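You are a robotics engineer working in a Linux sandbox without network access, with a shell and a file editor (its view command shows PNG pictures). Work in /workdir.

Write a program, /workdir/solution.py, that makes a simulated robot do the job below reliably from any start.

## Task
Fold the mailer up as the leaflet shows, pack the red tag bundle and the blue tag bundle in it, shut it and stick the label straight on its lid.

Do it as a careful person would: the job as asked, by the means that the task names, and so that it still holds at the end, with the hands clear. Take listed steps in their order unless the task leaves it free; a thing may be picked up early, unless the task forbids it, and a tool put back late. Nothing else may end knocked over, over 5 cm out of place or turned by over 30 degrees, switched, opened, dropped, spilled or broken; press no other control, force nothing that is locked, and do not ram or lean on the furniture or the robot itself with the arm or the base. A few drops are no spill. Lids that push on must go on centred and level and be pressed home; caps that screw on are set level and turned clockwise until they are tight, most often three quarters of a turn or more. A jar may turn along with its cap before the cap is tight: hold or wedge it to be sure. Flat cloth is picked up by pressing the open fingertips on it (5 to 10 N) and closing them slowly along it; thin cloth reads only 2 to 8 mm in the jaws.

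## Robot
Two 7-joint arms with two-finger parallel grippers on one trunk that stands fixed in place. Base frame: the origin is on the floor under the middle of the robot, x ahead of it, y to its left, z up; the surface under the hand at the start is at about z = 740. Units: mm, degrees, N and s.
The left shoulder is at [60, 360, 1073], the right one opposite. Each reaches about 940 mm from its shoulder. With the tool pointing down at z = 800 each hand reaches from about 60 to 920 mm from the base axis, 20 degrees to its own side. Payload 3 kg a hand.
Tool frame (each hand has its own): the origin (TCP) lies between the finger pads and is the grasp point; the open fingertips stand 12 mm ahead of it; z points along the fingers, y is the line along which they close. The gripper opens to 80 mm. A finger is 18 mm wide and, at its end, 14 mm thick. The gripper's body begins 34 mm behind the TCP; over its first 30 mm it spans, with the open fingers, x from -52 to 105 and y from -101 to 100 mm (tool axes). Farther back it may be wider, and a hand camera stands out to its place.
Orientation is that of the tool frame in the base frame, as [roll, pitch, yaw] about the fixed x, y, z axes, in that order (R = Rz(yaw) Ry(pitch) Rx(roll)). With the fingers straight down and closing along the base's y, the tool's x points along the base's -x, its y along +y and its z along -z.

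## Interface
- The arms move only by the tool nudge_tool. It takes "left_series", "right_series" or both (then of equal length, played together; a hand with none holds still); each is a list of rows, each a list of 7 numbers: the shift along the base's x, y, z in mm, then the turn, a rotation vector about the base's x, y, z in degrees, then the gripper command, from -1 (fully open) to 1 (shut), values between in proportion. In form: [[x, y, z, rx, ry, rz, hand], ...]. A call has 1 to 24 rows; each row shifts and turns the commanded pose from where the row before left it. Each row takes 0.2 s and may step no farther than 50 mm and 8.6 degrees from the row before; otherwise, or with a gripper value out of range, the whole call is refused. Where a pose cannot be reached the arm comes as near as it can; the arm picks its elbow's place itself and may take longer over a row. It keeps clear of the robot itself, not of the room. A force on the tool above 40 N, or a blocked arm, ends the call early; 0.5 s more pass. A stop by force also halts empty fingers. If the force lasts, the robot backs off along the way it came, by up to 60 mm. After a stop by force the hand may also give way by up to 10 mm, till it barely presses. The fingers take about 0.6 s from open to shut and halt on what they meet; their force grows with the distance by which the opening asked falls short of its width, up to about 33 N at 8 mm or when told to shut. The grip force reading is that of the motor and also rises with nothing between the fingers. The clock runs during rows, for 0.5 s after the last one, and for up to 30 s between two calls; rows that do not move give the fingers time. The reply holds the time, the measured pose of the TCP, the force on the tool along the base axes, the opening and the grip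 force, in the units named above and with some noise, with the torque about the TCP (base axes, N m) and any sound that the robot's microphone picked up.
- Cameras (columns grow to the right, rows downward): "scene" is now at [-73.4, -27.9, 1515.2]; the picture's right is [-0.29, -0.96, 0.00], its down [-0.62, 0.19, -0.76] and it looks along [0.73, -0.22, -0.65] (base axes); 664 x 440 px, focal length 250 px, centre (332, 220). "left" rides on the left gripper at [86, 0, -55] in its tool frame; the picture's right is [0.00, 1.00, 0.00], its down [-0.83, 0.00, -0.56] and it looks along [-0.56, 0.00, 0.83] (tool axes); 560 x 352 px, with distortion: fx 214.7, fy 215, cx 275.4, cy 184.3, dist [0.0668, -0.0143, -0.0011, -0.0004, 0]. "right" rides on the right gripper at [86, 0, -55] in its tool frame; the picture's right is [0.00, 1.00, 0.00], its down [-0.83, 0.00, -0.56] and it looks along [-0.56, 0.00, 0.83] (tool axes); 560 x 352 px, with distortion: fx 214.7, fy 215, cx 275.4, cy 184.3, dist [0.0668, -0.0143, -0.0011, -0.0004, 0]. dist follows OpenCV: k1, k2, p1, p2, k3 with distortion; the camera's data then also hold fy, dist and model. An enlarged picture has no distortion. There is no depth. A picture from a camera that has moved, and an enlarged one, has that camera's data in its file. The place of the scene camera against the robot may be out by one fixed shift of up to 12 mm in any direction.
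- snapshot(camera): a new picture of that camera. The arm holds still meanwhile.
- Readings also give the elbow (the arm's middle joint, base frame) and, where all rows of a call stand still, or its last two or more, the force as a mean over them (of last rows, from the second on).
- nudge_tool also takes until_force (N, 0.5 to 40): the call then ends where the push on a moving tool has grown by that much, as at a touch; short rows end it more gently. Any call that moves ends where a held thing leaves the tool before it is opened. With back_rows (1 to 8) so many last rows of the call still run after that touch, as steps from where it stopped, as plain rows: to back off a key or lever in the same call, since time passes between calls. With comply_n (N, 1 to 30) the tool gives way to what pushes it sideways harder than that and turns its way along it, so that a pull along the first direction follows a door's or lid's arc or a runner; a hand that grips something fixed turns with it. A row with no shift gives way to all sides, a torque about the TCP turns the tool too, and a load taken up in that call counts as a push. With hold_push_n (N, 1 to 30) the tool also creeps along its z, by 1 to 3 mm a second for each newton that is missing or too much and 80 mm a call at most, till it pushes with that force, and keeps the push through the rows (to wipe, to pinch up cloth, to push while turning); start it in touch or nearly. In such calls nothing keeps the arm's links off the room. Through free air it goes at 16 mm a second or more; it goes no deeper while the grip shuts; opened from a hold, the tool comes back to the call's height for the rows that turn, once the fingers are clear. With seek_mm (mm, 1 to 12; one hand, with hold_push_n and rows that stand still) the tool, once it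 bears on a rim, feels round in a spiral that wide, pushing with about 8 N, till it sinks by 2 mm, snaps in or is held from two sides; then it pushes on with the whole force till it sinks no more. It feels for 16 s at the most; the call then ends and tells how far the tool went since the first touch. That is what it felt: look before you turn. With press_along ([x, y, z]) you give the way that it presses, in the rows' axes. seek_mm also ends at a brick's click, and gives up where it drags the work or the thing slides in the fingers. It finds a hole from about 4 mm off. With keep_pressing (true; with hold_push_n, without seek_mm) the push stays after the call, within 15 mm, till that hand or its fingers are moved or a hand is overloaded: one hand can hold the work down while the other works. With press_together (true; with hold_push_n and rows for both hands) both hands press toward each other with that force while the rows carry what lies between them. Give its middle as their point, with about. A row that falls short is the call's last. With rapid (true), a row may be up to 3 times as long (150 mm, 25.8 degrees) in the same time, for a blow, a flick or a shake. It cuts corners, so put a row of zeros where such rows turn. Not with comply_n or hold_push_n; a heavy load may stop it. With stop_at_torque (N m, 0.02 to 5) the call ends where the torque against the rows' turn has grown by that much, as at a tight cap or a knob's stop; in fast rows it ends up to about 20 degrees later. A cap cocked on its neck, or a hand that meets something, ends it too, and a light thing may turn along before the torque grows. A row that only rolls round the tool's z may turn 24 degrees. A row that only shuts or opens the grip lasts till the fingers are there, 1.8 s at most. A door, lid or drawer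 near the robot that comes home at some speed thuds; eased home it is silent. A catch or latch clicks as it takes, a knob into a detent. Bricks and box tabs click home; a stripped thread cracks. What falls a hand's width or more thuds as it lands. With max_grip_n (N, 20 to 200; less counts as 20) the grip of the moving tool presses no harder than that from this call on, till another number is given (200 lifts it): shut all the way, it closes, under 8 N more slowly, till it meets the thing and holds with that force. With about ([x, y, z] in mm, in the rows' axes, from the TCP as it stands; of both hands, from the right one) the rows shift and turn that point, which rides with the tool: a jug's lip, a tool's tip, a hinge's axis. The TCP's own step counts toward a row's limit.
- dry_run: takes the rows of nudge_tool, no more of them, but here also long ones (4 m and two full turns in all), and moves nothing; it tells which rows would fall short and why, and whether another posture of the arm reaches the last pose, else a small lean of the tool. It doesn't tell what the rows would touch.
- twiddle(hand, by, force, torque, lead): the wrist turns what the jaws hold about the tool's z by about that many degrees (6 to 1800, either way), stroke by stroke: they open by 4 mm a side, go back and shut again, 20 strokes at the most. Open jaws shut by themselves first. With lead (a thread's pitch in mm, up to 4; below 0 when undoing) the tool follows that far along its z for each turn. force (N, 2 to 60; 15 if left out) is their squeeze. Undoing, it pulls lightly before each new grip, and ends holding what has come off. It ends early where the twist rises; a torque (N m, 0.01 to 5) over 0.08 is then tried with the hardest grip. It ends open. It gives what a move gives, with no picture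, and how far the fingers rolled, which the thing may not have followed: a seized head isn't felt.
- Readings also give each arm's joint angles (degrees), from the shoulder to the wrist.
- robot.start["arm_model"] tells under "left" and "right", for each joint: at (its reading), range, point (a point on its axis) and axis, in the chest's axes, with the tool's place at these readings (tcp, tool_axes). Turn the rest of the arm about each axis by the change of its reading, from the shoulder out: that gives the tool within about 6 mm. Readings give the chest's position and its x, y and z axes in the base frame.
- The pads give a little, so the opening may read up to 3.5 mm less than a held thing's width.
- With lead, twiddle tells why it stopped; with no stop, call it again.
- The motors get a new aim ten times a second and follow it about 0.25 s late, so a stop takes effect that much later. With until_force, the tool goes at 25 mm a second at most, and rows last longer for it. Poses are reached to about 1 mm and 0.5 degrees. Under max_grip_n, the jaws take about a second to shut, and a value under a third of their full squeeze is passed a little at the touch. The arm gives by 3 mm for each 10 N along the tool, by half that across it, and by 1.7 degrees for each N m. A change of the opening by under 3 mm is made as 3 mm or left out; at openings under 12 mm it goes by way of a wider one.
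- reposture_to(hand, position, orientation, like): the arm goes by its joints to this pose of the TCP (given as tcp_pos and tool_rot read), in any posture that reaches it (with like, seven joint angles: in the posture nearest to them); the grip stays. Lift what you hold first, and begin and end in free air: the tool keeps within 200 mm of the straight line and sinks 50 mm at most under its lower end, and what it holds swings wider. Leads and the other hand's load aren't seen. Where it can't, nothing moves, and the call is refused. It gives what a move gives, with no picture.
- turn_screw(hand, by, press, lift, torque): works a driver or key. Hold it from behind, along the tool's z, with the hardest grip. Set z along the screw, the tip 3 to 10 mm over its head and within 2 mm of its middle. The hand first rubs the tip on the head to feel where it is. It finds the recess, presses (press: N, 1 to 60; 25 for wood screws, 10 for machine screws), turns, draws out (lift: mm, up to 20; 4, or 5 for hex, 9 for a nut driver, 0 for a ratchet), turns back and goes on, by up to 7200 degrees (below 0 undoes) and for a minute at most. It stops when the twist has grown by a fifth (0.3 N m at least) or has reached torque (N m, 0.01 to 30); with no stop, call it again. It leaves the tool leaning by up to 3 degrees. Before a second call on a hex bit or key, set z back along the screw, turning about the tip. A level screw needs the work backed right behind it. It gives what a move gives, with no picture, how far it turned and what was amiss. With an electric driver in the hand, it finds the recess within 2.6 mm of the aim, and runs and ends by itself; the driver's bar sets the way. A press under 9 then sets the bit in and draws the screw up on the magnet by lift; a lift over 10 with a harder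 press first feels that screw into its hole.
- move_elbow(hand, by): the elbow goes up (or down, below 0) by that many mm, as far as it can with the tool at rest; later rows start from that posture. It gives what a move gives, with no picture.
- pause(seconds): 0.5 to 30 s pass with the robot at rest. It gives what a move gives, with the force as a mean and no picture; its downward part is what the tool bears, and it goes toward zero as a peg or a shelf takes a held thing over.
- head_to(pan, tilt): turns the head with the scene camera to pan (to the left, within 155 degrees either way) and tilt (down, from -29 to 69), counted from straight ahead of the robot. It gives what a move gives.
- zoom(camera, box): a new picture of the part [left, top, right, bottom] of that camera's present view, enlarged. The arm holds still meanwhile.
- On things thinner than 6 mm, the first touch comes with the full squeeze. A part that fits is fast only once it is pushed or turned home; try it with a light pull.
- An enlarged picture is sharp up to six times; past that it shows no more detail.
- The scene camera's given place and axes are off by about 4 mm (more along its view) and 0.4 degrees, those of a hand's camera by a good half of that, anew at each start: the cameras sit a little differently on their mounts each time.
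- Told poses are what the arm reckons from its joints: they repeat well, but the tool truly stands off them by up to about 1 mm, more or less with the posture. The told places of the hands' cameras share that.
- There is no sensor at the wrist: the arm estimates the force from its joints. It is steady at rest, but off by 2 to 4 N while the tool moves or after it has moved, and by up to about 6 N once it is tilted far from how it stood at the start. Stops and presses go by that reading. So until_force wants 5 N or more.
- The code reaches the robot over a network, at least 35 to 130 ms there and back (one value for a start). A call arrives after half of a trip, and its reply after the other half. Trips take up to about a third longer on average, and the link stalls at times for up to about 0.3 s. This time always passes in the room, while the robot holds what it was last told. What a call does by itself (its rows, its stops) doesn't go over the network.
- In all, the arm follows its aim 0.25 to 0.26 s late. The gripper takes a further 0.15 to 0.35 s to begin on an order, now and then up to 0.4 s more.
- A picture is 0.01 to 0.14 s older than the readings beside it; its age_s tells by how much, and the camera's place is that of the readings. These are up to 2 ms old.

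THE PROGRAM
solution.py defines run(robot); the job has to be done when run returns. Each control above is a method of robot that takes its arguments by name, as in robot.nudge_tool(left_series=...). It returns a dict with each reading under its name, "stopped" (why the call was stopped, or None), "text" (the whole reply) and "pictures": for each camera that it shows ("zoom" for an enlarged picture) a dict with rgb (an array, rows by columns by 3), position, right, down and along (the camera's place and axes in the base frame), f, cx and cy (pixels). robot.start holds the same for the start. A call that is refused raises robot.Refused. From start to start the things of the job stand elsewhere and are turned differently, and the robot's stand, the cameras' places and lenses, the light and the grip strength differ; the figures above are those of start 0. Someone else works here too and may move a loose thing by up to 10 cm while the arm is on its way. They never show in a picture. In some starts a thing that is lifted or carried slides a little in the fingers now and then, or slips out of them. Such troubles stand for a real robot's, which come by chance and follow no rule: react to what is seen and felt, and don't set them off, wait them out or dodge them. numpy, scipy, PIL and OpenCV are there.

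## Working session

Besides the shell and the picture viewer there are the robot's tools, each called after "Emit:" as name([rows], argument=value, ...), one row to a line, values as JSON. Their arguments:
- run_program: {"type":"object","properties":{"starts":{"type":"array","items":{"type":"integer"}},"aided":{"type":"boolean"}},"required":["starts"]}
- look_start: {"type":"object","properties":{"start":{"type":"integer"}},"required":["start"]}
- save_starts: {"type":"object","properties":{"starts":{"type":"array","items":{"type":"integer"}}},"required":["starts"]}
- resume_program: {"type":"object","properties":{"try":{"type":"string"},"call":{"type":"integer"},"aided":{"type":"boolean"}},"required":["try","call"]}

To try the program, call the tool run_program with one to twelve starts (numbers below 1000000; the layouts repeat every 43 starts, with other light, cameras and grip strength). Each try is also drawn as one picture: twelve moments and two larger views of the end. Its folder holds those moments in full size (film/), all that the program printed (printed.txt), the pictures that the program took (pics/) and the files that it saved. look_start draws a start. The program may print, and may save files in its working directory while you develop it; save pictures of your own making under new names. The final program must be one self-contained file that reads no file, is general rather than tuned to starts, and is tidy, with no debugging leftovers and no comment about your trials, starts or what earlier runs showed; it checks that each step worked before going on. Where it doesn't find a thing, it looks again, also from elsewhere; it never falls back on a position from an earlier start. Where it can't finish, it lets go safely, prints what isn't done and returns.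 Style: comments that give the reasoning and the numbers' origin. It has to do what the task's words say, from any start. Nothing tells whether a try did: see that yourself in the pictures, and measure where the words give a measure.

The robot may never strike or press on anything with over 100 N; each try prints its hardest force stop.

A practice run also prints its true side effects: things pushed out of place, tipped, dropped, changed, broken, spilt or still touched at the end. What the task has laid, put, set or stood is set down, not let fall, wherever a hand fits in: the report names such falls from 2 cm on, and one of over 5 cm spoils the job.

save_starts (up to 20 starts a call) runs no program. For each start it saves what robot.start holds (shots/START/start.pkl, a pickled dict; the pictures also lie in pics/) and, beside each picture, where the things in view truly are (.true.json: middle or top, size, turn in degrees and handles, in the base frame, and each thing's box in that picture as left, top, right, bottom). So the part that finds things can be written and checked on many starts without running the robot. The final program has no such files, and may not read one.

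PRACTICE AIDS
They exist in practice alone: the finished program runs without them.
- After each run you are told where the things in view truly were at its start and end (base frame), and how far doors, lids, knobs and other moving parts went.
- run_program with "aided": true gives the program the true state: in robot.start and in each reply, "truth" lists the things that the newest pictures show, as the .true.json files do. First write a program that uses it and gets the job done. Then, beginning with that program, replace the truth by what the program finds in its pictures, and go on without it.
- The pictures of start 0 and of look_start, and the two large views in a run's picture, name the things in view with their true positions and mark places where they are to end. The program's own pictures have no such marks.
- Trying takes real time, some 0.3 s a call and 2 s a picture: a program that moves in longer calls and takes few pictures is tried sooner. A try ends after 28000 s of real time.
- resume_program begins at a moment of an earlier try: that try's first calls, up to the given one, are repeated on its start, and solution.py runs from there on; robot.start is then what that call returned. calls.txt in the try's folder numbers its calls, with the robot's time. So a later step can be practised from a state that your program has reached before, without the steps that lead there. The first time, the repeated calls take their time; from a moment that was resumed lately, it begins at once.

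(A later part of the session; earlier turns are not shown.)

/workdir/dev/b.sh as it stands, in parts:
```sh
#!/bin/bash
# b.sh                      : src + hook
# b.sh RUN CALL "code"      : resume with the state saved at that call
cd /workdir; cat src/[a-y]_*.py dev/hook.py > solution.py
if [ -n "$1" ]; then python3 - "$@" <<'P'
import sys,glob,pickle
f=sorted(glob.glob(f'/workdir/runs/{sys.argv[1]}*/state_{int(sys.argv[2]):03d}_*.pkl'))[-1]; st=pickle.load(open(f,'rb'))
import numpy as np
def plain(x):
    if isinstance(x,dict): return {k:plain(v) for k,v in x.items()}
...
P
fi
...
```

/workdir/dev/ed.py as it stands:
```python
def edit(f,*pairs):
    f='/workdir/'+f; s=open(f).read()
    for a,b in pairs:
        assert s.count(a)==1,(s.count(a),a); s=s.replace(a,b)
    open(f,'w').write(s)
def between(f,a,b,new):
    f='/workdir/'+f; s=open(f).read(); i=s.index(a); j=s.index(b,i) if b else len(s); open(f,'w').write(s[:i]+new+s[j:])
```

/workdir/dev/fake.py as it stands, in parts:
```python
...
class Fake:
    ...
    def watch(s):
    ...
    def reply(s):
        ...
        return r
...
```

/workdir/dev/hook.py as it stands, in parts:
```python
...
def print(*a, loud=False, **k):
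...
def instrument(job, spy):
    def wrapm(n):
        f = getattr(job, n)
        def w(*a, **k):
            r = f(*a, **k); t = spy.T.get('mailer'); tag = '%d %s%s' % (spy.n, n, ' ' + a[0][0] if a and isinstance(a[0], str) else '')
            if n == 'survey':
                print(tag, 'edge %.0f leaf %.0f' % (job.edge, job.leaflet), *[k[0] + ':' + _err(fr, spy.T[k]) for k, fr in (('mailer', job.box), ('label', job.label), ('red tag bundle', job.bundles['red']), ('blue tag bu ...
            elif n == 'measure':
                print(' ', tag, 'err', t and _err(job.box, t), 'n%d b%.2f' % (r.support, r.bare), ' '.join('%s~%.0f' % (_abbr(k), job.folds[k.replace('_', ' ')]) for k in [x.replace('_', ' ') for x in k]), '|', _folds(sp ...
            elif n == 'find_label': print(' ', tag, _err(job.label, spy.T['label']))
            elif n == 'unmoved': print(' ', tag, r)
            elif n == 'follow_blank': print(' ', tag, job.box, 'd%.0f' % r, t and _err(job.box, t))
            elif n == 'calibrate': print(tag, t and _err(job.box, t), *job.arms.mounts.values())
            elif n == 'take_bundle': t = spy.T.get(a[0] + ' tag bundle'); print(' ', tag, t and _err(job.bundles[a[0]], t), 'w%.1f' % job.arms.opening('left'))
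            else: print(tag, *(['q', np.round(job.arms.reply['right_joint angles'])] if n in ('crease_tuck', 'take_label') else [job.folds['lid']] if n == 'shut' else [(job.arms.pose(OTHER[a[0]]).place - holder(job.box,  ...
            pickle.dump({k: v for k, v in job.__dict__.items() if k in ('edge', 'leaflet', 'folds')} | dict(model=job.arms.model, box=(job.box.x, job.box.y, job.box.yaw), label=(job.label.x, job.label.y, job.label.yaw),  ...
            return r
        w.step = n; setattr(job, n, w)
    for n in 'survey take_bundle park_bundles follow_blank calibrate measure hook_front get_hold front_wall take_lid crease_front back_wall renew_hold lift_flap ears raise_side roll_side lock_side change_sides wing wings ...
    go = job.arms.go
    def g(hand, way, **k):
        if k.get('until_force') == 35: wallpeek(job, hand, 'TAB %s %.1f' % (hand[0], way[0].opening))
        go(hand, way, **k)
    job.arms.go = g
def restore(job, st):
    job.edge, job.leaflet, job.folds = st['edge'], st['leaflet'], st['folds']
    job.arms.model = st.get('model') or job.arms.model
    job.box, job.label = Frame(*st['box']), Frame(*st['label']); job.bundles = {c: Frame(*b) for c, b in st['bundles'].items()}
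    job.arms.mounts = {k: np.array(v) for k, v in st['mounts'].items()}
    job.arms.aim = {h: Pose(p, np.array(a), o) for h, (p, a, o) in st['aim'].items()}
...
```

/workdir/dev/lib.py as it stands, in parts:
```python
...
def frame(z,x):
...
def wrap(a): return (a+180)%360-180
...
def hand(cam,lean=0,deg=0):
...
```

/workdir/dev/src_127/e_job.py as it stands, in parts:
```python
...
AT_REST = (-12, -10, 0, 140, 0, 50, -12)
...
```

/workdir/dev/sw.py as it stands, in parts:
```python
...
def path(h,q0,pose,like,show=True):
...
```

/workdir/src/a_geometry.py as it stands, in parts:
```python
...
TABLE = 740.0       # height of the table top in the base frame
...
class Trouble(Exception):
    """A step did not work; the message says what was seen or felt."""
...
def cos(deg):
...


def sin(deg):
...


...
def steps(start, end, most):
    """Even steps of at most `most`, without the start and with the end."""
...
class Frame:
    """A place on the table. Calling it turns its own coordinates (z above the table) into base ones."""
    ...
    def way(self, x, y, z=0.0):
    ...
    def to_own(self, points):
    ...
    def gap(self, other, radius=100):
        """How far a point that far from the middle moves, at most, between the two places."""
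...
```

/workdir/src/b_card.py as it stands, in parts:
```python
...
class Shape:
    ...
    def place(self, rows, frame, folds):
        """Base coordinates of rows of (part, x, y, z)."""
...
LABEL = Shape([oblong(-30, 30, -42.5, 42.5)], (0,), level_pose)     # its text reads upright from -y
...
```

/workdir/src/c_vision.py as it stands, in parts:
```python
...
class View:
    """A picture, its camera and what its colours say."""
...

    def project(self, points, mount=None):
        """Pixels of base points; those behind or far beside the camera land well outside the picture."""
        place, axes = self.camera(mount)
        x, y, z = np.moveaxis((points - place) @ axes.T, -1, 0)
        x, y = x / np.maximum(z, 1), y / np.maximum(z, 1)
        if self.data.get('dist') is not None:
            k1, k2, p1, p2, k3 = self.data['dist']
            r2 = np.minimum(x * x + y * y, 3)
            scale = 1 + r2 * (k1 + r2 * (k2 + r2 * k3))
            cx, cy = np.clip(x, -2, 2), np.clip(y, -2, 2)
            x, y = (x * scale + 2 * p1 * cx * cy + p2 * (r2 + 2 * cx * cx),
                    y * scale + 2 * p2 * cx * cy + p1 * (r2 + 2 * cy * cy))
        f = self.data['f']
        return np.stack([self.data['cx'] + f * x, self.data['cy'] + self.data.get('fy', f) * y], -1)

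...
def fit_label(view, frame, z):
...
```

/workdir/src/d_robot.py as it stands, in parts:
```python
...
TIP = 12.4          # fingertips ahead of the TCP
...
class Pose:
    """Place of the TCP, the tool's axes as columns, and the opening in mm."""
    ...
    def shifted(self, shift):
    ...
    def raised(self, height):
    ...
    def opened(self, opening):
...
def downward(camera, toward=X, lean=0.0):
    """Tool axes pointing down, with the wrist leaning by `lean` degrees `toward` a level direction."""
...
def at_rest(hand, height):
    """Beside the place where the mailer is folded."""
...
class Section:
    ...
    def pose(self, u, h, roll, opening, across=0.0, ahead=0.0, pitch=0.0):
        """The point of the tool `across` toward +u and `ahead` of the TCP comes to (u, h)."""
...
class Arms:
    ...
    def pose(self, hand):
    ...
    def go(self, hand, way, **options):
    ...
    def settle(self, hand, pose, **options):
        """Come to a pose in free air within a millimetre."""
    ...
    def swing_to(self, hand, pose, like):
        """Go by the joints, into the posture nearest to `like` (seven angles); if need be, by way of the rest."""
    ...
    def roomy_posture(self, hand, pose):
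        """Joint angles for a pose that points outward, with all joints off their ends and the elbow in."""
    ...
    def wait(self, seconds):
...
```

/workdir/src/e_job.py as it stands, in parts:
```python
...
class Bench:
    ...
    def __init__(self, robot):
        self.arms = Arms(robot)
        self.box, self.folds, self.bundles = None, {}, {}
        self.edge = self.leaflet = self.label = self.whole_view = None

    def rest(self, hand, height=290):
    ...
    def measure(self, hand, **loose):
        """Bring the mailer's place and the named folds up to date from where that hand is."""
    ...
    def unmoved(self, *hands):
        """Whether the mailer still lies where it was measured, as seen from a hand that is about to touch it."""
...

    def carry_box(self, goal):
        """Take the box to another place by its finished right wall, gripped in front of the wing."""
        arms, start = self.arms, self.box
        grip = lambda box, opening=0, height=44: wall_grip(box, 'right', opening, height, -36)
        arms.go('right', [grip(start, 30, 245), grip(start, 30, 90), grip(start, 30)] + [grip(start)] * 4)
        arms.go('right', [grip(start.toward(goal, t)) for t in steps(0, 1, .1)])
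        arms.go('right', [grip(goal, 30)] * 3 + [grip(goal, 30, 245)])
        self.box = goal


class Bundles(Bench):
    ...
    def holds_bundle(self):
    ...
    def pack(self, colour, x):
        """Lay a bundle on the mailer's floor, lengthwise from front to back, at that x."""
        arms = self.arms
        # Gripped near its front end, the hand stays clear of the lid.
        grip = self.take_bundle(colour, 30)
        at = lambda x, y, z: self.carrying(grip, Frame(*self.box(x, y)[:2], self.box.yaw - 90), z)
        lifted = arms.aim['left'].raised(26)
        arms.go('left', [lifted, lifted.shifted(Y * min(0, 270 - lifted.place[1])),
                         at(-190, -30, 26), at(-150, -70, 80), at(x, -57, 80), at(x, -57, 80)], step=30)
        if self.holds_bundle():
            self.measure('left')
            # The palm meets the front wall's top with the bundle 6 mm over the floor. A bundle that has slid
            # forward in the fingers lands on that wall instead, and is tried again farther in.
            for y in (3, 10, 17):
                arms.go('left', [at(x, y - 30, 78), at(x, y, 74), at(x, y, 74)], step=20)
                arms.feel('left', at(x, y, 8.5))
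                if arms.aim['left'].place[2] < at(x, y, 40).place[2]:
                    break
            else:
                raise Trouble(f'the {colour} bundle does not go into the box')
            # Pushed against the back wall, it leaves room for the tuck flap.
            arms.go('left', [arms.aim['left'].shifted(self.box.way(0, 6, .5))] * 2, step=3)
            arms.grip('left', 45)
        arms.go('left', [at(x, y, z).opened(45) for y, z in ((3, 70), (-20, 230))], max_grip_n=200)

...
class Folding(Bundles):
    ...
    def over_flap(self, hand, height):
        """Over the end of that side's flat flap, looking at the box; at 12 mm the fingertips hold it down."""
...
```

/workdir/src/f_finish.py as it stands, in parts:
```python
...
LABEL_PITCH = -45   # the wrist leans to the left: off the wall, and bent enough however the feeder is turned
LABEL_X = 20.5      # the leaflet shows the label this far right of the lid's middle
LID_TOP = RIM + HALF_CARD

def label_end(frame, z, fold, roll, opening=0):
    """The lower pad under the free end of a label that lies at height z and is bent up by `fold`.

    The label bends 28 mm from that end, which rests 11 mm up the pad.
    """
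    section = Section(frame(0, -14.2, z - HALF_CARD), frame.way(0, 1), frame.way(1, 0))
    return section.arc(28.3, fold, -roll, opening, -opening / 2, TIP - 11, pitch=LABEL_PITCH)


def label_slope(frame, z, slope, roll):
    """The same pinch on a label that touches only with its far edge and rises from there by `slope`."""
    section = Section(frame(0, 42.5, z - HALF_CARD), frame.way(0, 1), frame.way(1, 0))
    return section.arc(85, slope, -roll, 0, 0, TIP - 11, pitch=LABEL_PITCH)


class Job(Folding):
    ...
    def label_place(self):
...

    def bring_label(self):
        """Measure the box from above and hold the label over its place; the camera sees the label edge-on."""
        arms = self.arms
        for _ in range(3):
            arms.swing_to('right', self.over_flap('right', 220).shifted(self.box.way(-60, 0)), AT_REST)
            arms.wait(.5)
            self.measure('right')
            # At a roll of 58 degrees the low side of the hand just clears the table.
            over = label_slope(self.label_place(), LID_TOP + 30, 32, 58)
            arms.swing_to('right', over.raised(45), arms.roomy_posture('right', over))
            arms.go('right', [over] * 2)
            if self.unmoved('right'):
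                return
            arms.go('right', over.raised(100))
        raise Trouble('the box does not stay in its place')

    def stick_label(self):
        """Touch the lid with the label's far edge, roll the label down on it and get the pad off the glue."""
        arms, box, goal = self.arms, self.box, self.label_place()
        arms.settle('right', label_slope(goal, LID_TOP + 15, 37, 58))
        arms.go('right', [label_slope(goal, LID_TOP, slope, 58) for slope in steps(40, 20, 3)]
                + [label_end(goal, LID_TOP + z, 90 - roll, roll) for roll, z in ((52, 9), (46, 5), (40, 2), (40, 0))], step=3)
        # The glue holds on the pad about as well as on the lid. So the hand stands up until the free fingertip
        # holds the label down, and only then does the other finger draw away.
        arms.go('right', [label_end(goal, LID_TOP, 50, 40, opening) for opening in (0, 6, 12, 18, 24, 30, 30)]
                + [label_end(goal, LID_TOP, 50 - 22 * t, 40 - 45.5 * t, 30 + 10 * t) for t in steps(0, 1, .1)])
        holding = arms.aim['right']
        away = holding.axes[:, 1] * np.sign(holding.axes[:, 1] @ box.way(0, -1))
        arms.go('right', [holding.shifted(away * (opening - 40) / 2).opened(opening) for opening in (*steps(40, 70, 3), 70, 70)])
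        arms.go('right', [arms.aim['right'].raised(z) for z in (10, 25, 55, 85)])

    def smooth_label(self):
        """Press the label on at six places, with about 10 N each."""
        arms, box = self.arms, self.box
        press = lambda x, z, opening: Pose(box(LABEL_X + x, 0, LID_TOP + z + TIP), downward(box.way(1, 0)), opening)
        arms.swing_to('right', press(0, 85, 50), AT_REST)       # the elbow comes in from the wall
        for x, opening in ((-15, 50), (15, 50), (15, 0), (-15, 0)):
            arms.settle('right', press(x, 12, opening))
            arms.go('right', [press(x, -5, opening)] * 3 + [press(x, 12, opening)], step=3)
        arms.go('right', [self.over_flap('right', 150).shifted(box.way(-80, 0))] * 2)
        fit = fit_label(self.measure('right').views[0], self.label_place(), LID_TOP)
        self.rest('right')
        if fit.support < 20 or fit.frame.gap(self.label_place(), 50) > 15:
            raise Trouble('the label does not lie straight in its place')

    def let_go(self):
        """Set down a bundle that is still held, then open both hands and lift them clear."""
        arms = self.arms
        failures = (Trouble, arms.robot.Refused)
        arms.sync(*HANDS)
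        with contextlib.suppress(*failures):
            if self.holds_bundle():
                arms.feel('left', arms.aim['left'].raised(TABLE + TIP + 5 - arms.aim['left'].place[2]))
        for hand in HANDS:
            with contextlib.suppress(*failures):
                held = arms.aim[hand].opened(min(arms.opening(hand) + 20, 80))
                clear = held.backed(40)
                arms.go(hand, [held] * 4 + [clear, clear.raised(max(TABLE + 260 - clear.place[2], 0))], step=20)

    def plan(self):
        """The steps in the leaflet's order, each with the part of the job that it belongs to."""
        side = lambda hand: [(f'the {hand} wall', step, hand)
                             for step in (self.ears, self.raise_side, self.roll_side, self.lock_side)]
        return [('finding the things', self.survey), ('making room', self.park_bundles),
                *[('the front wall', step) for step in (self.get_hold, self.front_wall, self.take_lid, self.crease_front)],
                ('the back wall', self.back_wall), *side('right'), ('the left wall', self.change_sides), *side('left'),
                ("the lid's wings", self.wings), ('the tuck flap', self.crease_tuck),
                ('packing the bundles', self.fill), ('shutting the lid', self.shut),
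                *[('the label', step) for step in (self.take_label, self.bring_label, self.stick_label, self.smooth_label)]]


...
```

```bash
cd /workdir; python3 - <<'E'
import sys; sys.path.insert(0,'dev')
from ed import *
edit('src/c_vision.py',
("""    def project(self, points, mount=None):""",
'''    def carried(self, old, new):
        """The same picture, with the camera and all that it sees carried along from one pose to another."""
        rotation = new.axes @ old.axes.T
        axes = {k: rotation @ self.data[k] for k in ('right', 'down', 'along')}
        return View({**self.data, **axes, 'position': new.place + rotation @ (self.data['position'] - old.place)}, self.mount)

    def project(self, points, mount=None):'''))
edit('src/e_job.py',
("""    def carry_box(self, goal):""",
'''    def watch(self):
        """Measure the mailer from the right hand's resting place, which is out of the left hand's way."""
        self.arms.go('right', Pose(at_rest('right', 290).place, downward(-Y), 80))
        self.measure('right')

    def carry_box(self, goal):'''),
("""        arms.go('left', [lifted, lifted.shifted(Y * min(0, 270 - lifted.place[1])),
                         at(-190, -30, 26), at(-150, -70, 80), at(x, -57, 80), at(x, -57, 80)], step=30)
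        if self.holds_bundle():
            self.measure('left')
""","""        arms.go('left', [lifted, lifted.shifted(Y * min(0, 270 - lifted.place[1]))], step=30)
        self.watch()
        arms.go('left', [at(-190, -30, 26), at(-150, -70, 80), at(x, -57, 80)], step=30)
        if self.holds_bundle():
            self.watch()        # the bundle would hide a box that has been moved away from the left camera
            arms.go('left', [at(x, -57, 80)] * 2, step=30)
            self.measure('left')
"""))
between('src/f_finish.py','    def bring_label(self):','    def stick_label(self):','''    def sight_label(self):
        """Measure the box and how the label sits in the pinch, both in one picture from the left hand."""
        arms = self.arms
        shown = Pose((430, -130, TABLE + 200), downward(-X, -Y, 40), 0)     # its face is square to that camera
        arms.swing_to('right', shown, AT_REST)
        for aside in (30, 90):
            arms.go('left', [Pose(shown.place + (aside, 150, 130), downward(Y, Y, 15), 80)] * 2)
            # Seen as if the hand held it flat on the table, it is measured like anything that lies there.
            view = self.measure('left').views[0].carried(arms.pose('right'), label_slope(Frame(0, 0, 0), 0, 0, 90))
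            fit = max((fit_label(view, Frame(-40 * sin(skew), 40 * cos(skew) - 40, skew), 0) for skew in (0, -18, 18)),
                      key=lambda fit: fit.support)
            if fit.support >= 15:
                self.rest('left')
                # The hand aims at a place that is off by as much the other way.
                goal, held = self.label_place(), fit.frame
                self.laying = Frame(*Frame(goal.x, goal.y, goal.yaw - held.yaw)(-held.x, -held.y)[:2], goal.yaw - held.yaw)
                return fit
        raise Trouble('the label does not show in the hand')

    def bring_label(self):
        """Hold the label over its place."""
        arms = self.arms
        for _ in range(3):
            self.sight_label()
            # At a roll of 58 degrees the low side of the hand just clears the table.
            over = label_slope(self.laying, LID_TOP + 30, 32, 58)
            arms.swing_to('right', over.raised(45), arms.roomy_posture('right', over))
            arms.go('right', [over] * 2)
            if self.unmoved('right'):
                return
            arms.go('right', over.raised(100))
        raise Trouble('the box does not stay in its place')

''')
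edit('src/f_finish.py',("arms, box, goal = self.arms, self.box, self.label_place()","arms, box, goal = self.arms, self.box, self.laying"))
between('src/f_finish.py','    def smooth_label(self):','    def let_go(self):','''    def smooth_label(self):
        """Press the label on at six places, with about 10 N each."""
        arms = self.arms
        press = lambda x, z, opening: Pose(self.box(LABEL_X + x, 0, LID_TOP + z + TIP), downward(self.box.way(1, 0)), opening)
        above = lambda: self.over_flap('right', 170).shifted(self.box.way(-80, 0))
        arms.swing_to('right', above(), AT_REST)       # the elbow comes in from the wall
        arms.wait(.5)
        self.measure('right')
        for x, opening in ((-15, 50), (15, 50), (15, 0), (-15, 0)):
            arms.settle('right', press(x, 12, opening))
            arms.go('right', [press(x, -5, opening)] * 3 + [press(x, 12, opening)], step=3)
        arms.go('right', [above()] * 2)
        fit = fit_label(self.measure('right').views[0], self.label_place(), LID_TOP)
        self.rest('right')
        if fit.support < 20 or fit.frame.gap(self.label_place(), 50) > 15:
            raise Trouble('the label does not lie straight in its place')

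''')
edit('src/e_job.py',("self.edge = self.leaflet = self.label = self.whole_view = None","self.edge = self.leaflet = self.label = self.laying = self.whole_view = None"))
edit('dev/hook.py',("take_label bring_label","take_label sight_label bring_label"),
("            elif n == 'unmoved':","            elif n == 'sight_label': print(' ', tag, r.frame, 'n%d' % r.support, np.round(job.arms.reply['right_joint angles']), np.round(job.arms.reply['right_elbow'])); Image.fromarray(draw_fit(r)).save('p_sight.png')\n            elif n == 'unmoved':"),
("def restore(job, st):","""def draw_fit(r):
    v = r.views[0]; im = v.data['rgb'].copy()
    for u in v.project(LABEL.place(LABEL.border, r.frame, r.folds)): cv2.circle(im, tuple(np.round(u).astype(int).tolist()), 0, (255, 0, 255), -1)
    return im
def restore(job, st):"""))
E
dev/b.sh 162_start40 312 "global LABEL_PITCH
LABEL_PITCH=-31
job.take_label()
LABEL_PITCH=-45
job.bring_label(); trace_label(job,2); job.stick_label(); del job.arms.move; job.smooth_label(); summary(job)"
```

```text
(no output)
```

Emit:
resume_program(try="runs/162_start40", call=312, aided=true)

```text
start 40: the program ran to its end; ended at 763 s after 45 calls; force stops 0; side effects: none; picture: runs/166_start40/film.png
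truly, at the start (base frame, mm): mailer middle [467.0, -119.0, 741.0], turned -80.0 degrees; red tag bundle middle [501.0, 184.0, 748.0], turned -70.0 degrees; mailer inside top [471.0, -118.0, 743.0], turned -80.0 degrees; blue tag bundle middle [618.0, 142.0, 748.0], turned 135.0 degrees; label middle [606.0, -386.0, 815.0], turned -109.0 degrees; label feeder middle [645.0, -400.0, 777.0], turned -109.0 degrees; mailer right back ear middle [566.0, -211.0, 741.0], turned to 0.0 degrees (shut 90.0, open 0.0); mailer right inner wall middle [499.0, -296.0, 741.0], turned to 0.0 degrees (shut 90.0, open 0.0); mailer right wall top middle [493.0, -265.0, 741.0], turned to 0.0 degrees (shut 90.0, open 0.0); mailer left inner wall middle [435.0, 58.0, 741.0], turned to 0.0 degrees (shut 90.0, open 0.0); mailer right outer wall middle [488.0, -234.0, 741.0], turned to -0.0 degrees (shut 90.0, open 0.0); mailer left back ear middle [527.0, 3.0, 741.0], turned to 0.0 degrees (shut 90.0, open 0.0); mailer left lid wing middle [611.0, 7.0, 741.0], turned to 0.0 degrees (shut 90.0, open 0.0); mailer right lid wing middle [646.0, -186.0, 741.0], turned to 0.0 degrees (shut 90.0, open 0.0); mailer left wall top middle [440.0, 28.0, 741.0], turned to 0.0 degrees (shut 90.0, open 0.0); mailer left outer wall middle [446.0, -4.0, 741.0], turned to -0.0 degrees (shut 90.0, open 0.0)
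truly, at the end (base frame, mm): label middle [476.0, -68.0, 798.0], turned -97.0 degrees; hole punch middle [480.0, 570.0, 770.0], turned -90.0 degrees; hole punch middle [435.0, 570.0, 770.0], turned -90.0 degrees; hole punch middle [525.0, 570.0, 770.0], turned -90.0 degrees; stripper plate middle [490.0, 475.0, 756.0], turned 0.0 degrees; stop pin middle [570.0, 570.0, 788.0], turned -90.0 degrees; head plate middle [490.0, 397.0, 758.0], turned 0.0 degrees; plate rest middle [490.0, 436.0, 746.0], turned -90.0 degrees; punch block middle [525.0, 570.0, 762.0], turned -90.0 degrees; stop pin middle [615.0, 570.0, 788.0], turned -90.0 degrees; label feeder middle [645.0, -400.0, 777.0], turned -109.0 degrees; mailer right wall top middle [450.0, -134.0, 799.0], turned to 89.6 degrees (shut 90.0, open 0.0); mailer right outer wall middle [449.0, -137.0, 770.0], turned to 89.5 degrees (shut 90.0, open 0.0); mailer right lid wing middle [454.0, -127.0, 775.0], turned to 88.9 degrees (shut 90.0, open 0.0); mailer lid middle [481.0, -55.0, 796.0], turned to 91.5 degrees (shut 90.0, open 0.0); mailer back wall middle [530.0, -73.0, 770.0], turned to 91.0 degrees (shut 90.0, open 0.0)
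truly, parts that move: mailer right back ear turns from 90 (shut) to 0 (open) degrees: 0 at the start, 0 to 0 on the way, 0 at the end; mailer right inner wall turns from 90 (shut) to 0 (open) degrees: 0 at the start, 0 to 89.7 on the way, 89.7 at the end; mailer right wall top turns from 90 (shut) to 0 (open) degrees: 0 at the start, 0 to 89.6 on the way, 89.6 at the end; mailer left inner wall turns from 90 (shut) to 0 (open) degrees: 0 at the start, 0 to 89.6 on the way, 89.6 at the end; mailer right outer wall turns from 90 (shut) to 0 (open) degrees: -0 at the start, -0 to 89.5 on the way, 89.5 at the end; mailer left back ear turns from 90 (shut) to 0 (open) degrees: 0 at the start, 0 to 0 on the way, 0 at the end; mailer left lid wing turns from 90 (shut) to 0 (open) degrees: 0 at the start, 0 to 90.7 on the way, 90.7 at the end; mailer right lid wing turns from 90 (shut) to 0 (open) degrees: 0 at the start, 0 to 88.9 on the way, 88.9 at the end
  316 find_label 0.8,-2.9,0.5
324 take_label q [-11.  12.  19. 134. -69.  49.  -1.]
  327 measure l err None n351 b0.00  | BW=91 FW=90 LIW=90 LLW=91 LOW=90 LWT=90 L=92 RIW=90 RLW=89 ROW=90 RWT=90 TF=88
  328 sight_label (10.5, -0.3) turned -13.3 n52 [ 46.  -9. -22. 153.  66.  36. -32.] [ 101. -361. 1397.]
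  331 unmoved r True
331 bring_label
  L t02 [ 16.8 -34.8  83.1] F [ 0.3 -0.3  4.9] w0.3 [18.7  4.3 73. ] 5.8 10 [797.0, 828.0]
  L t03 [ 12.5 -21.1  75.4] F [-1.3 -2.3  8.7] w40.1 [12.7  3.1 59. ] 13.8 3 [797.0, 801.0]
  L t04 [ 16.2 -34.   76.2] F [-1.7  2.1  7.7] w70.7 [13.5  6.6 59. ] 13.8 3 [796.0, 801.0]
  L t05 [ 17.  -35.1 157.7] F [-0.4  1.   0.1] w70.7 [13.9  5.6 59. ] 13.8 3 [797.0, 801.0]
340 stick_label
  343 measure r err None n200 b0.00  | BW=91 FW=89 LIW=90 LLW=91 LOW=90 LWT=90 L=91 RIW=90 RLW=89 ROW=90 RWT=90 TF=88
  353 measure r err None n206 b0.00  | BW=91 FW=89 LIW=90 LLW=91 LOW=90 LWT=90 L=92 RIW=90 RLW=89 ROW=90 RWT=90 TF=88
TROUBLE 354 the label does not lie straight in its place [('smooth_label', 1655)]
left [-485.6 -195.7  290.2] [-0.1 -1.1 -1.2] 79.9 [-15. -18.   0. 145.   0.  53. -15.]
right [299.4  99.9 290. ] [0.1 1.  0.5] 56.4 [ -4. -21.   2. 147.   1.  54.  -2.]
BW=91 L=92 RIW=90 RLW=89 ROW=90 RWT=90
BW=91 L=92 RLW=89 ROW=90 RWT=90
BW=91 L=92 RLW=89 ROW=90 RWT=90
```

```bash
cd /workdir; python3 - <<'E'
import sys; sys.path.insert(0,'dev')
from ed import *
edit('src/f_finish.py',
("def label_end(frame, z, fold, roll, opening=0):","def label_end(frame, z, fold, roll, opening=0, pitch=LABEL_PITCH):"),
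("-opening / 2, TIP - 11, pitch=LABEL_PITCH)","-opening / 2, TIP - 11, pitch)"),
("def label_slope(frame, z, slope, roll):","def label_slope(frame, z, slope, roll, pitch=LABEL_PITCH):"),
("0, 0, TIP - 11, pitch=LABEL_PITCH)","0, 0, TIP - 11, pitch)"))
between('src/f_finish.py','    def sight_label(self):','    def smooth_label(self):','''    def sight_label(self):
        """Measure the box and how the label sits in the pinch, both in one picture from the left hand."""
        arms = self.arms
        shown = Pose((430, -130, TABLE + 200), downward(-X, -Y, 40), 0)     # its face is square to that camera
        arms.swing_to('right', shown, AT_REST)
        for aside in (30, 90):
            arms.go('left', [Pose(shown.place + (aside, 150, 130), downward(Y, Y, 15), 80)] * 2)
            # Seen as if the hand held it flat on the table, it is measured like anything that lies there.
            view = self.measure('left').views[0].carried(arms.pose('right'), label_slope(Frame(0, 0, 0), 0, 0, 90))
            fit = max((fit_label(view, Frame(-40 * sin(skew), 40 * cos(skew) - 40, skew), 0) for skew in (0, -18, 18)),
                      key=lambda fit: fit.support)
            if fit.support >= 15:
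                self.rest('left')
                return fit
        raise Trouble('the label does not show in the hand')

    def bring_label(self):
        """Hold the label over its place. Gives the frame, the pitch and the most roll to lay it with."""
        arms = self.arms
        for _ in range(3):
            # The hand makes up for what the label has slid and turned in the pinch.
            held = self.sight_label().frame
            x, y, _ = held.to_own(Z * TABLE - Y * 42.5)
            goal, pitch = Frame(*self.label_place()(x, y + 42.5)[:2], self.box.yaw), LABEL_PITCH - wrap(held.yaw)
            roll = np.interp(pitch, (-70, -45), (48, 58))       # the low side of the hand just clears the table
            over = label_slope(goal, LID_TOP + 30, 32, roll, pitch)
            arms.swing_to('right', over.raised(45), arms.roomy_posture('right', over))
            arms.go('right', [over] * 2)
            if self.unmoved('right'):
                return goal, pitch, roll
            arms.go('right', over.raised(100))
        raise Trouble('the box does not stay in its place')

    def stick_label(self):
        """Touch the lid with the label's far edge, roll the label down on it and get the pad off the glue."""
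        arms, (goal, pitch, most) = self.arms, self.bring_label()
        end = lambda fold, roll, opening=0, z=0: label_end(goal, LID_TOP + z, fold, roll, opening, pitch)
        arms.settle('right', label_slope(goal, LID_TOP + 15, 37, most, pitch))
        arms.go('right', [label_slope(goal, LID_TOP, slope, most, pitch) for slope in steps(40, 20, 3)]
                + [end(90 - roll, min(roll, most), z=z) for roll, z in ((52, 9), (46, 5), (40, 2), (40, 0))], step=3)
        # The glue holds on the pad about as well as on the lid. So the hand stands up until the free fingertip
        # holds the label down, and only then does the other finger draw away.
        arms.go('right', [end(50, 40, opening) for opening in (0, 6, 12, 18, 24, 30, 30)]
                + [end(50 - 22 * t, 40 - 45.5 * t, 30 + 10 * t) for t in steps(0, 1, .1)])
        holding = arms.aim['right']
        away = holding.axes[:, 1] * np.sign(holding.axes[:, 1] @ goal.way(0, -1))
        arms.go('right', [holding.shifted(away * (opening - 40) / 2).opened(opening) for opening in (*steps(40, 70, 3), 70, 70)])
        arms.go('right', [arms.aim['right'].raised(z) for z in (10, 25, 55, 85)])

''')
edit('src/f_finish.py',("self.take_label, self.bring_label, self.stick_label","self.take_label, self.stick_label"))
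edit('src/e_job.py',("self.label = self.laying = self.whole_view","self.label = self.whole_view"))
E
dev/b.sh 162_start40 325 "job.stick_label(); job.smooth_label(); summary(job)"
```

```text
(no output)
```

Emit:
resume_program(try="runs/162_start40", call=325, aided=true)

```text
start 40: the program ran to its end; ended at 762 s after 27 calls; force stops 1, the hardest at 40 N; side effects: none; picture: runs/167_start40/film.png
truly, at the start (base frame, mm): mailer middle [467.0, -119.0, 741.0], turned -80.0 degrees; red tag bundle middle [501.0, 184.0, 748.0], turned -70.0 degrees; mailer inside top [471.0, -118.0, 743.0], turned -80.0 degrees; blue tag bundle middle [618.0, 142.0, 748.0], turned 135.0 degrees; label middle [606.0, -386.0, 815.0], turned -109.0 degrees; label feeder middle [645.0, -400.0, 777.0], turned -109.0 degrees; mailer right back ear middle [566.0, -211.0, 741.0], turned to 0.0 degrees (shut 90.0, open 0.0); mailer right inner wall middle [499.0, -296.0, 741.0], turned to 0.0 degrees (shut 90.0, open 0.0); mailer right wall top middle [493.0, -265.0, 741.0], turned to 0.0 degrees (shut 90.0, open 0.0); mailer left inner wall middle [435.0, 58.0, 741.0], turned to 0.0 degrees (shut 90.0, open 0.0); mailer right outer wall middle [488.0, -234.0, 741.0], turned to -0.0 degrees (shut 90.0, open 0.0); mailer left back ear middle [527.0, 3.0, 741.0], turned to 0.0 degrees (shut 90.0, open 0.0); mailer left lid wing middle [611.0, 7.0, 741.0], turned to 0.0 degrees (shut 90.0, open 0.0); mailer right lid wing middle [646.0, -186.0, 741.0], turned to 0.0 degrees (shut 90.0, open 0.0); mailer left wall top middle [440.0, 28.0, 741.0], turned to 0.0 degrees (shut 90.0, open 0.0); mailer left outer wall middle [446.0, -4.0, 741.0], turned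 to -0.0 degrees (shut 90.0, open 0.0)
truly, at the end (base frame, mm): label middle [474.0, -75.0, 798.0], turned -110.0 degrees; hole punch middle [435.0, 570.0, 770.0], turned -90.0 degrees; stripper plate middle [490.0, 475.0, 756.0], turned 0.0 degrees; stop pin middle [570.0, 570.0, 788.0], turned -90.0 degrees; head plate middle [490.0, 397.0, 758.0], turned 0.0 degrees; plate rest middle [490.0, 436.0, 746.0], turned -90.0 degrees; punch block middle [525.0, 570.0, 762.0], turned -90.0 degrees; stop pin middle [615.0, 570.0, 788.0], turned -90.0 degrees; label feeder middle [644.0, -400.0, 777.0], turned -110.0 degrees; mailer right wall top middle [446.0, -133.0, 799.0], turned to 89.6 degrees (shut 90.0, open 0.0); mailer right outer wall middle [445.0, -136.0, 770.0], turned to 89.5 degrees (shut 90.0, open 0.0); mailer right lid wing middle [450.0, -126.0, 775.0], turned to 88.9 degrees (shut 90.0, open 0.0); mailer right inner wall middle [448.0, -129.0, 771.0], turned to 89.7 degrees (shut 90.0, open 0.0); mailer lid middle [478.0, -54.0, 796.0], turned to 91.5 degrees (shut 90.0, open 0.0); mailer back wall middle [527.0, -73.0, 770.0], turned to 91.0 degrees (shut 90.0, open 0.0); punch base middle [526.0, 775.0, 801.0], turned -90.0 degrees
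truly, parts that move: mailer right back ear turns from 90 (shut) to 0 (open) degrees: 0 at the start, 0 to 0 on the way, 0 at the end; mailer right inner wall turns from 90 (shut) to 0 (open) degrees: 0 at the start, 0 to 89.7 on the way, 89.7 at the end; mailer right wall top turns from 90 (shut) to 0 (open) degrees: 0 at the start, 0 to 89.6 on the way, 89.6 at the end; mailer left inner wall turns from 90 (shut) to 0 (open) degrees: 0 at the start, 0 to 89.6 on the way, 89.6 at the end; mailer right outer wall turns from 90 (shut) to 0 (open) degrees: -0 at the start, -0 to 89.5 on the way, 89.5 at the end; mailer left back ear turns from 90 (shut) to 0 (open) degrees: 0 at the start, 0 to 0 on the way, 0 at the end; mailer left lid wing turns from 90 (shut) to 0 (open) degrees: 0 at the start, 0 to 90.7 on the way, 90.7 at the end; mailer right lid wing turns from 90 (shut) to 0 (open) degrees: 0 at the start, 0 to 88.9 on the way, 88.9 at the end
  328 measure l err None n362 b0.00  | BW=91 FW=90 LIW=90 LLW=91 LOW=90 LWT=90 L=92 RIW=90 RLW=89 ROW=90 RWT=90 TF=88
  329 sight_label (0.3, -9.3) turned 0.3 n50 [ 44.  -9. -20. 153.  67.  36. -32.] [ 101. -359. 1397.]
  332 unmoved r True
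332 bring_label
337 stick_label
  340 measure r err None n209 b0.00  | BW=91 FW=89 LIW=90 LLW=91 LOW=90 LWT=90 L=91 RIW=90 RLW=89 ROW=90 RWT=90 TF=88
  350 measure r err None n211 b0.00  | BW=91 FW=89 LIW=90 LLW=91 LOW=90 LWT=90 L=92 RIW=90 RLW=89 ROW=90 RWT=90 TF=88
351 smooth_label
END lid 91.5 label 21.0,4.1,1.8 [796.0, 800.0]
```

```bash
cd /workdir; dev/b.sh 162_start40 312 "label_end.__defaults__=(0,-31); label_slope.__defaults__=(-31,)
job.take_label()
label_end.__defaults__=(0,-45); label_slope.__defaults__=(-45,)
job.stick_label(); job.smooth_label(); summary(job)"
```

```text
(no output)
```

Emit:
resume_program(try="runs/162_start40", call=312, aided=true)

```text
start 40: the program ran to its end; ended at 759 s after 39 calls; force stops 0; side effects: none; picture: runs/168_start40/film.png
truly, at the start (base frame, mm): mailer middle [467.0, -119.0, 741.0], turned -80.0 degrees; red tag bundle middle [501.0, 184.0, 748.0], turned -70.0 degrees; mailer inside top [471.0, -118.0, 743.0], turned -80.0 degrees; blue tag bundle middle [618.0, 142.0, 748.0], turned 135.0 degrees; label middle [606.0, -386.0, 815.0], turned -109.0 degrees; label feeder middle [645.0, -400.0, 777.0], turned -109.0 degrees; mailer right back ear middle [566.0, -211.0, 741.0], turned to 0.0 degrees (shut 90.0, open 0.0); mailer right inner wall middle [499.0, -296.0, 741.0], turned to 0.0 degrees (shut 90.0, open 0.0); mailer right wall top middle [493.0, -265.0, 741.0], turned to 0.0 degrees (shut 90.0, open 0.0); mailer left inner wall middle [435.0, 58.0, 741.0], turned to 0.0 degrees (shut 90.0, open 0.0); mailer right outer wall middle [488.0, -234.0, 741.0], turned to -0.0 degrees (shut 90.0, open 0.0); mailer left back ear middle [527.0, 3.0, 741.0], turned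 to 0.0 degrees (shut 90.0, open 0.0); mailer left lid wing middle [611.0, 7.0, 741.0], turned to 0.0 degrees (shut 90.0, open 0.0); mailer right lid wing middle [646.0, -186.0, 741.0], turned to 0.0 degrees (shut 90.0, open 0.0); mailer left wall top middle [440.0, 28.0, 741.0], turned to 0.0 degrees (shut 90.0, open 0.0); mailer left outer wall middle [446.0, -4.0, 741.0], turned to -0.0 degrees (shut 90.0, open 0.0)
truly, at the end (base frame, mm): label middle [468.0, -73.0, 798.0], turned -111.0 degrees; hole punch middle [435.0, 570.0, 770.0], turned -90.0 degrees; stripper plate middle [490.0, 475.0, 756.0], turned 0.0 degrees; stop pin middle [570.0, 570.0, 788.0], turned -90.0 degrees; head plate middle [490.0, 397.0, 758.0], turned 0.0 degrees; plate rest middle [490.0, 436.0, 746.0], turned -90.0 degrees; punch block middle [525.0, 570.0, 762.0], turned -90.0 degrees; stop pin middle [615.0, 570.0, 788.0], turned -90.0 degrees; label feeder middle [645.0, -400.0, 777.0], turned -109.0 degrees; mailer right wall top middle [447.0, -133.0, 799.0], turned to 89.6 degrees (shut 90.0, open 0.0); mailer right outer wall middle [446.0, -136.0, 770.0], turned to 89.5 degrees (shut 90.0, open 0.0); mailer right lid wing middle [450.0, -126.0, 775.0], turned to 88.9 degrees (shut 90.0, open 0.0); mailer right inner wall middle [448.0, -129.0, 771.0], turned to 89.7 degrees (shut 90.0, open 0.0); mailer lid middle [477.0, -53.0, 796.0], turned to 91.5 degrees (shut 90.0, open 0.0); mailer back wall middle [527.0, -72.0, 770.0], turned to 91.0 degrees (shut 90.0, open 0.0); punch base middle [526.0, 775.0, 801.0], turned -90.0 degrees
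truly, parts that move: mailer right back ear turns from 90 (shut) to 0 (open) degrees: 0 at the start, 0 to 0 on the way, 0 at the end; mailer right inner wall turns from 90 (shut) to 0 (open) degrees: 0 at the start, 0 to 89.7 on the way, 89.7 at the end; mailer right wall top turns from 90 (shut) to 0 (open) degrees: 0 at the start, 0 to 89.6 on the way, 89.6 at the end; mailer left inner wall turns from 90 (shut) to 0 (open) degrees: 0 at the start, 0 to 89.6 on the way, 89.6 at the end; mailer right outer wall turns from 90 (shut) to 0 (open) degrees: -0 at the start, -0 to 89.5 on the way, 89.5 at the end; mailer left back ear turns from 90 (shut) to 0 (open) degrees: 0 at the start, 0 to 0 on the way, 0 at the end; mailer left lid wing turns from 90 (shut) to 0 (open) degrees: 0 at the start, 0 to 90.7 on the way, 90.7 at the end; mailer right lid wing turns from 90 (shut) to 0 (open) degrees: 0 at the start, 0 to 88.9 on the way, 88.9 at the end
  316 find_label 0.8,-2.9,0.5
324 take_label q [-12.  12.  19. 134. -68.  49.  -1.]
  327 measure l err None n338 b0.00  | BW=91 FW=90 LIW=90 LLW=91 LOW=90 LWT=90 L=92 RIW=90 RLW=89 ROW=90 RWT=90 TF=88
  328 sight_label (10.5, 0.7) turned -13.1 n52 [ 45.  -9. -21. 153.  67.  36. -32.] [ 101. -360. 1397.]
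  331 unmoved r True
331 bring_label
336 stick_label
  339 measure r err None n215 b0.00  | BW=91 FW=89 LIW=90 LLW=91 LOW=90 LWT=90 L=91 RIW=90 RLW=89 ROW=90 RWT=90 TF=88
  349 measure r err None n202 b0.00  | BW=91 FW=89 LIW=90 LLW=91 LOW=90 LWT=90 L=92 RIW=90 RLW=89 ROW=90 RWT=90 TF=88
350 smooth_label
END lid 91.5 label 21.9,-1.2,0.1 [796.0, 800.0]
```

```bash
cd /workdir; dev/b.sh 162_start12 316 "label_end.__defaults__=(0,-59); label_slope.__defaults__=(-59,)
job.take_label()
label_end.__defaults__=(0,-45); label_slope.__defaults__=(-45,)
job.stick_label(); job.smooth_label(); summary(job)"
```

```text
(no output)
```

Emit:
resume_program(try="runs/162_start12", call=316, aided=true)

```text
start 12: the program ran to its end; ended at 734 s after 39 calls; force stops 0; side effects: none; picture: runs/169_start12/film.png
truly, at the start (base frame, mm): mailer middle [640.0, -126.0, 741.0], turned -131.0 degrees; red tag bundle middle [571.0, 217.0, 748.0], turned 125.0 degrees; mailer inside top [643.0, -129.0, 743.0], turned -131.0 degrees; blue tag bundle middle [614.0, 116.0, 748.0], turned 2.0 degrees; label middle [730.0, -439.0, 815.0], turned -91.0 degrees; mailer right inner wall middle [523.0, -263.0, 741.0], turned to 0.0 degrees (shut 90.0, open 0.0); mailer right wall top middle [543.0, -239.0, 741.0], turned to 0.0 degrees (shut 90.0, open 0.0); mailer right outer wall middle [564.0, -215.0, 741.0], turned to -0.0 degrees (shut 90.0, open 0.0); mailer right front ear middle [508.0, -156.0, 741.0], turned to -0.0 degrees (shut 90.0, open 0.0); mailer left front ear middle [649.0, 9.0, 741.0], turned to -0.0 degrees (shut 90.0, open 0.0); mailer right back ear middle [631.0, -261.0, 741.0], turned to 0.0 degrees (shut 90.0, open 0.0); mailer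 front wall middle [578.0, -73.0, 741.0], turned to 0.0 degrees (shut 90.0, open 0.0); mailer right lid wing middle [701.0, -307.0, 741.0], turned to 0.0 degrees (shut 90.0, open 0.0); mailer left outer wall middle [716.0, -37.0, 741.0], turned to -0.0 degrees (shut 90.0, open 0.0); mailer left wall top middle [737.0, -13.0, 741.0], turned to 0.0 degrees (shut 90.0, open 0.0); mailer left inner wall middle [757.0, 10.0, 741.0], turned to 0.0 degrees (shut 90.0, open 0.0)
truly, at the end (base frame, mm): label middle [592.0, -77.0, 798.0], turned -109.0 degrees; mailer right wall top middle [573.0, -139.0, 799.0], turned to 89.6 degrees (shut 90.0, open 0.0); head plate middle [690.0, 447.0, 758.0], turned 0.0 degrees; stripper plate middle [690.0, 525.0, 756.0], turned 0.0 degrees; plate rest middle [690.0, 486.0, 746.0], turned -90.0 degrees; mailer right outer wall middle [571.0, -142.0, 770.0], turned to 89.5 degrees (shut 90.0, open 0.0); mailer right lid wing middle [576.0, -132.0, 775.0], turned to 88.9 degrees (shut 90.0, open 0.0); mailer right inner wall middle [574.0, -135.0, 771.0], turned to 89.7 degrees (shut 90.0, open 0.0); punch block middle [725.0, 620.0, 762.0], turned -90.0 degrees; label feeder middle [771.0, -440.0, 777.0], turned -91.0 degrees; stop pin middle [770.0, 620.0, 788.0], turned -90.0 degrees; mailer lid middle [601.0, -59.0, 796.0], turned to 91.5 degrees (shut 90.0, open 0.0); mailer front wall middle [549.0, -41.0, 770.0], turned to 89.3 degrees (shut 90.0, open 0.0); mailer tuck flap middle [552.0, -42.0, 769.0], turned to 88.0 degrees (shut 90.0, open 0.0); mailer back wall middle [651.0, -76.0, 770.0], turned to 91.0 degrees (shut 90.0, open 0.0)
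truly, parts that move: mailer right inner wall turns from 90 (shut) to 0 (open) degrees: 0 at the start, -2 to 100.6 on the way, 89.7 at the end; mailer right wall top turns from 90 (shut) to 0 (open) degrees: 0 at the start, -2.5 to 95.9 on the way, 89.6 at the end; mailer right outer wall turns from 90 (shut) to 0 (open) degrees: -0 at the start, -5.7 to 90.4 on the way, 89.5 at the end; mailer right front ear turns from 90 (shut) to 0 (open) degrees: -0 at the start, -69.7 to 148.4 on the way, 89.5 at the end; mailer left front ear turns from 90 (shut) to 0 (open) degrees: -0 at the start, -69.7 to 148.5 on the way, 89.5 at the end; mailer right back ear turns from 90 (shut) to 0 (open) degrees: 0 at the start, -7.6 to 131.9 on the way, 89.5 at the end; mailer front wall turns from 90 (shut) to 0 (open) degrees: 0 at the start, 0 to 160.3 on the way, 89.3 at the end; mailer right lid wing turns from 90 (shut) to 0 (open) degrees: 0 at the start, -1.3 to 157.6 on the way, 88.9 at the end
  320 find_label 0.8,-1.9,-0.4
328 take_label q [ -6.  33.  14. 109. -85.  69. -10.]
  331 measure l err 0.8,-0.8,-0.1 n293 b0.00  | BW=91 FW=89 LWT=90 L=92 RBE=90 RFE=90 RIW=90 RLW=89 ROW=90 RWT=90 TF=88
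  332 sight_label (-9.4, -0.3) turned 13.2 n38 [ 45.  -8. -21. 153.  67.  36. -32.] [ 102. -360. 1397.]
  335 unmoved r True
335 bring_label
340 stick_label
  343 measure r err 1.2,-0.9,0.2 n214 b0.00  | BW=91 FW=89 LWT=90 L=91 RBE=90 RFE=90 RIW=90 RLW=89 ROW=90 RWT=90 TF=88
  353 measure r err 0.4,-1.2,0.1 n205 b0.00  | BW=91 FW=89 LWT=90 L=92 RBE=90 RFE=90 RIW=90 RLW=89 ROW=90 RWT=90 TF=88
354 smooth_label
END lid 91.5 label 20.0,-2.6,0.1 [796.0, 800.0]
```

```bash
cd /workdir; dev/b.sh 162_start49 279 "global QUIET
f=job.watch; n=[0]
def w():
    n[0]+=1
    if n[0]==1: f(); displace(job,615,-120,-84)
    else: f()
job.watch=w
go_on(job,'fill'); summary(job)"
```

```text
(no output)
```

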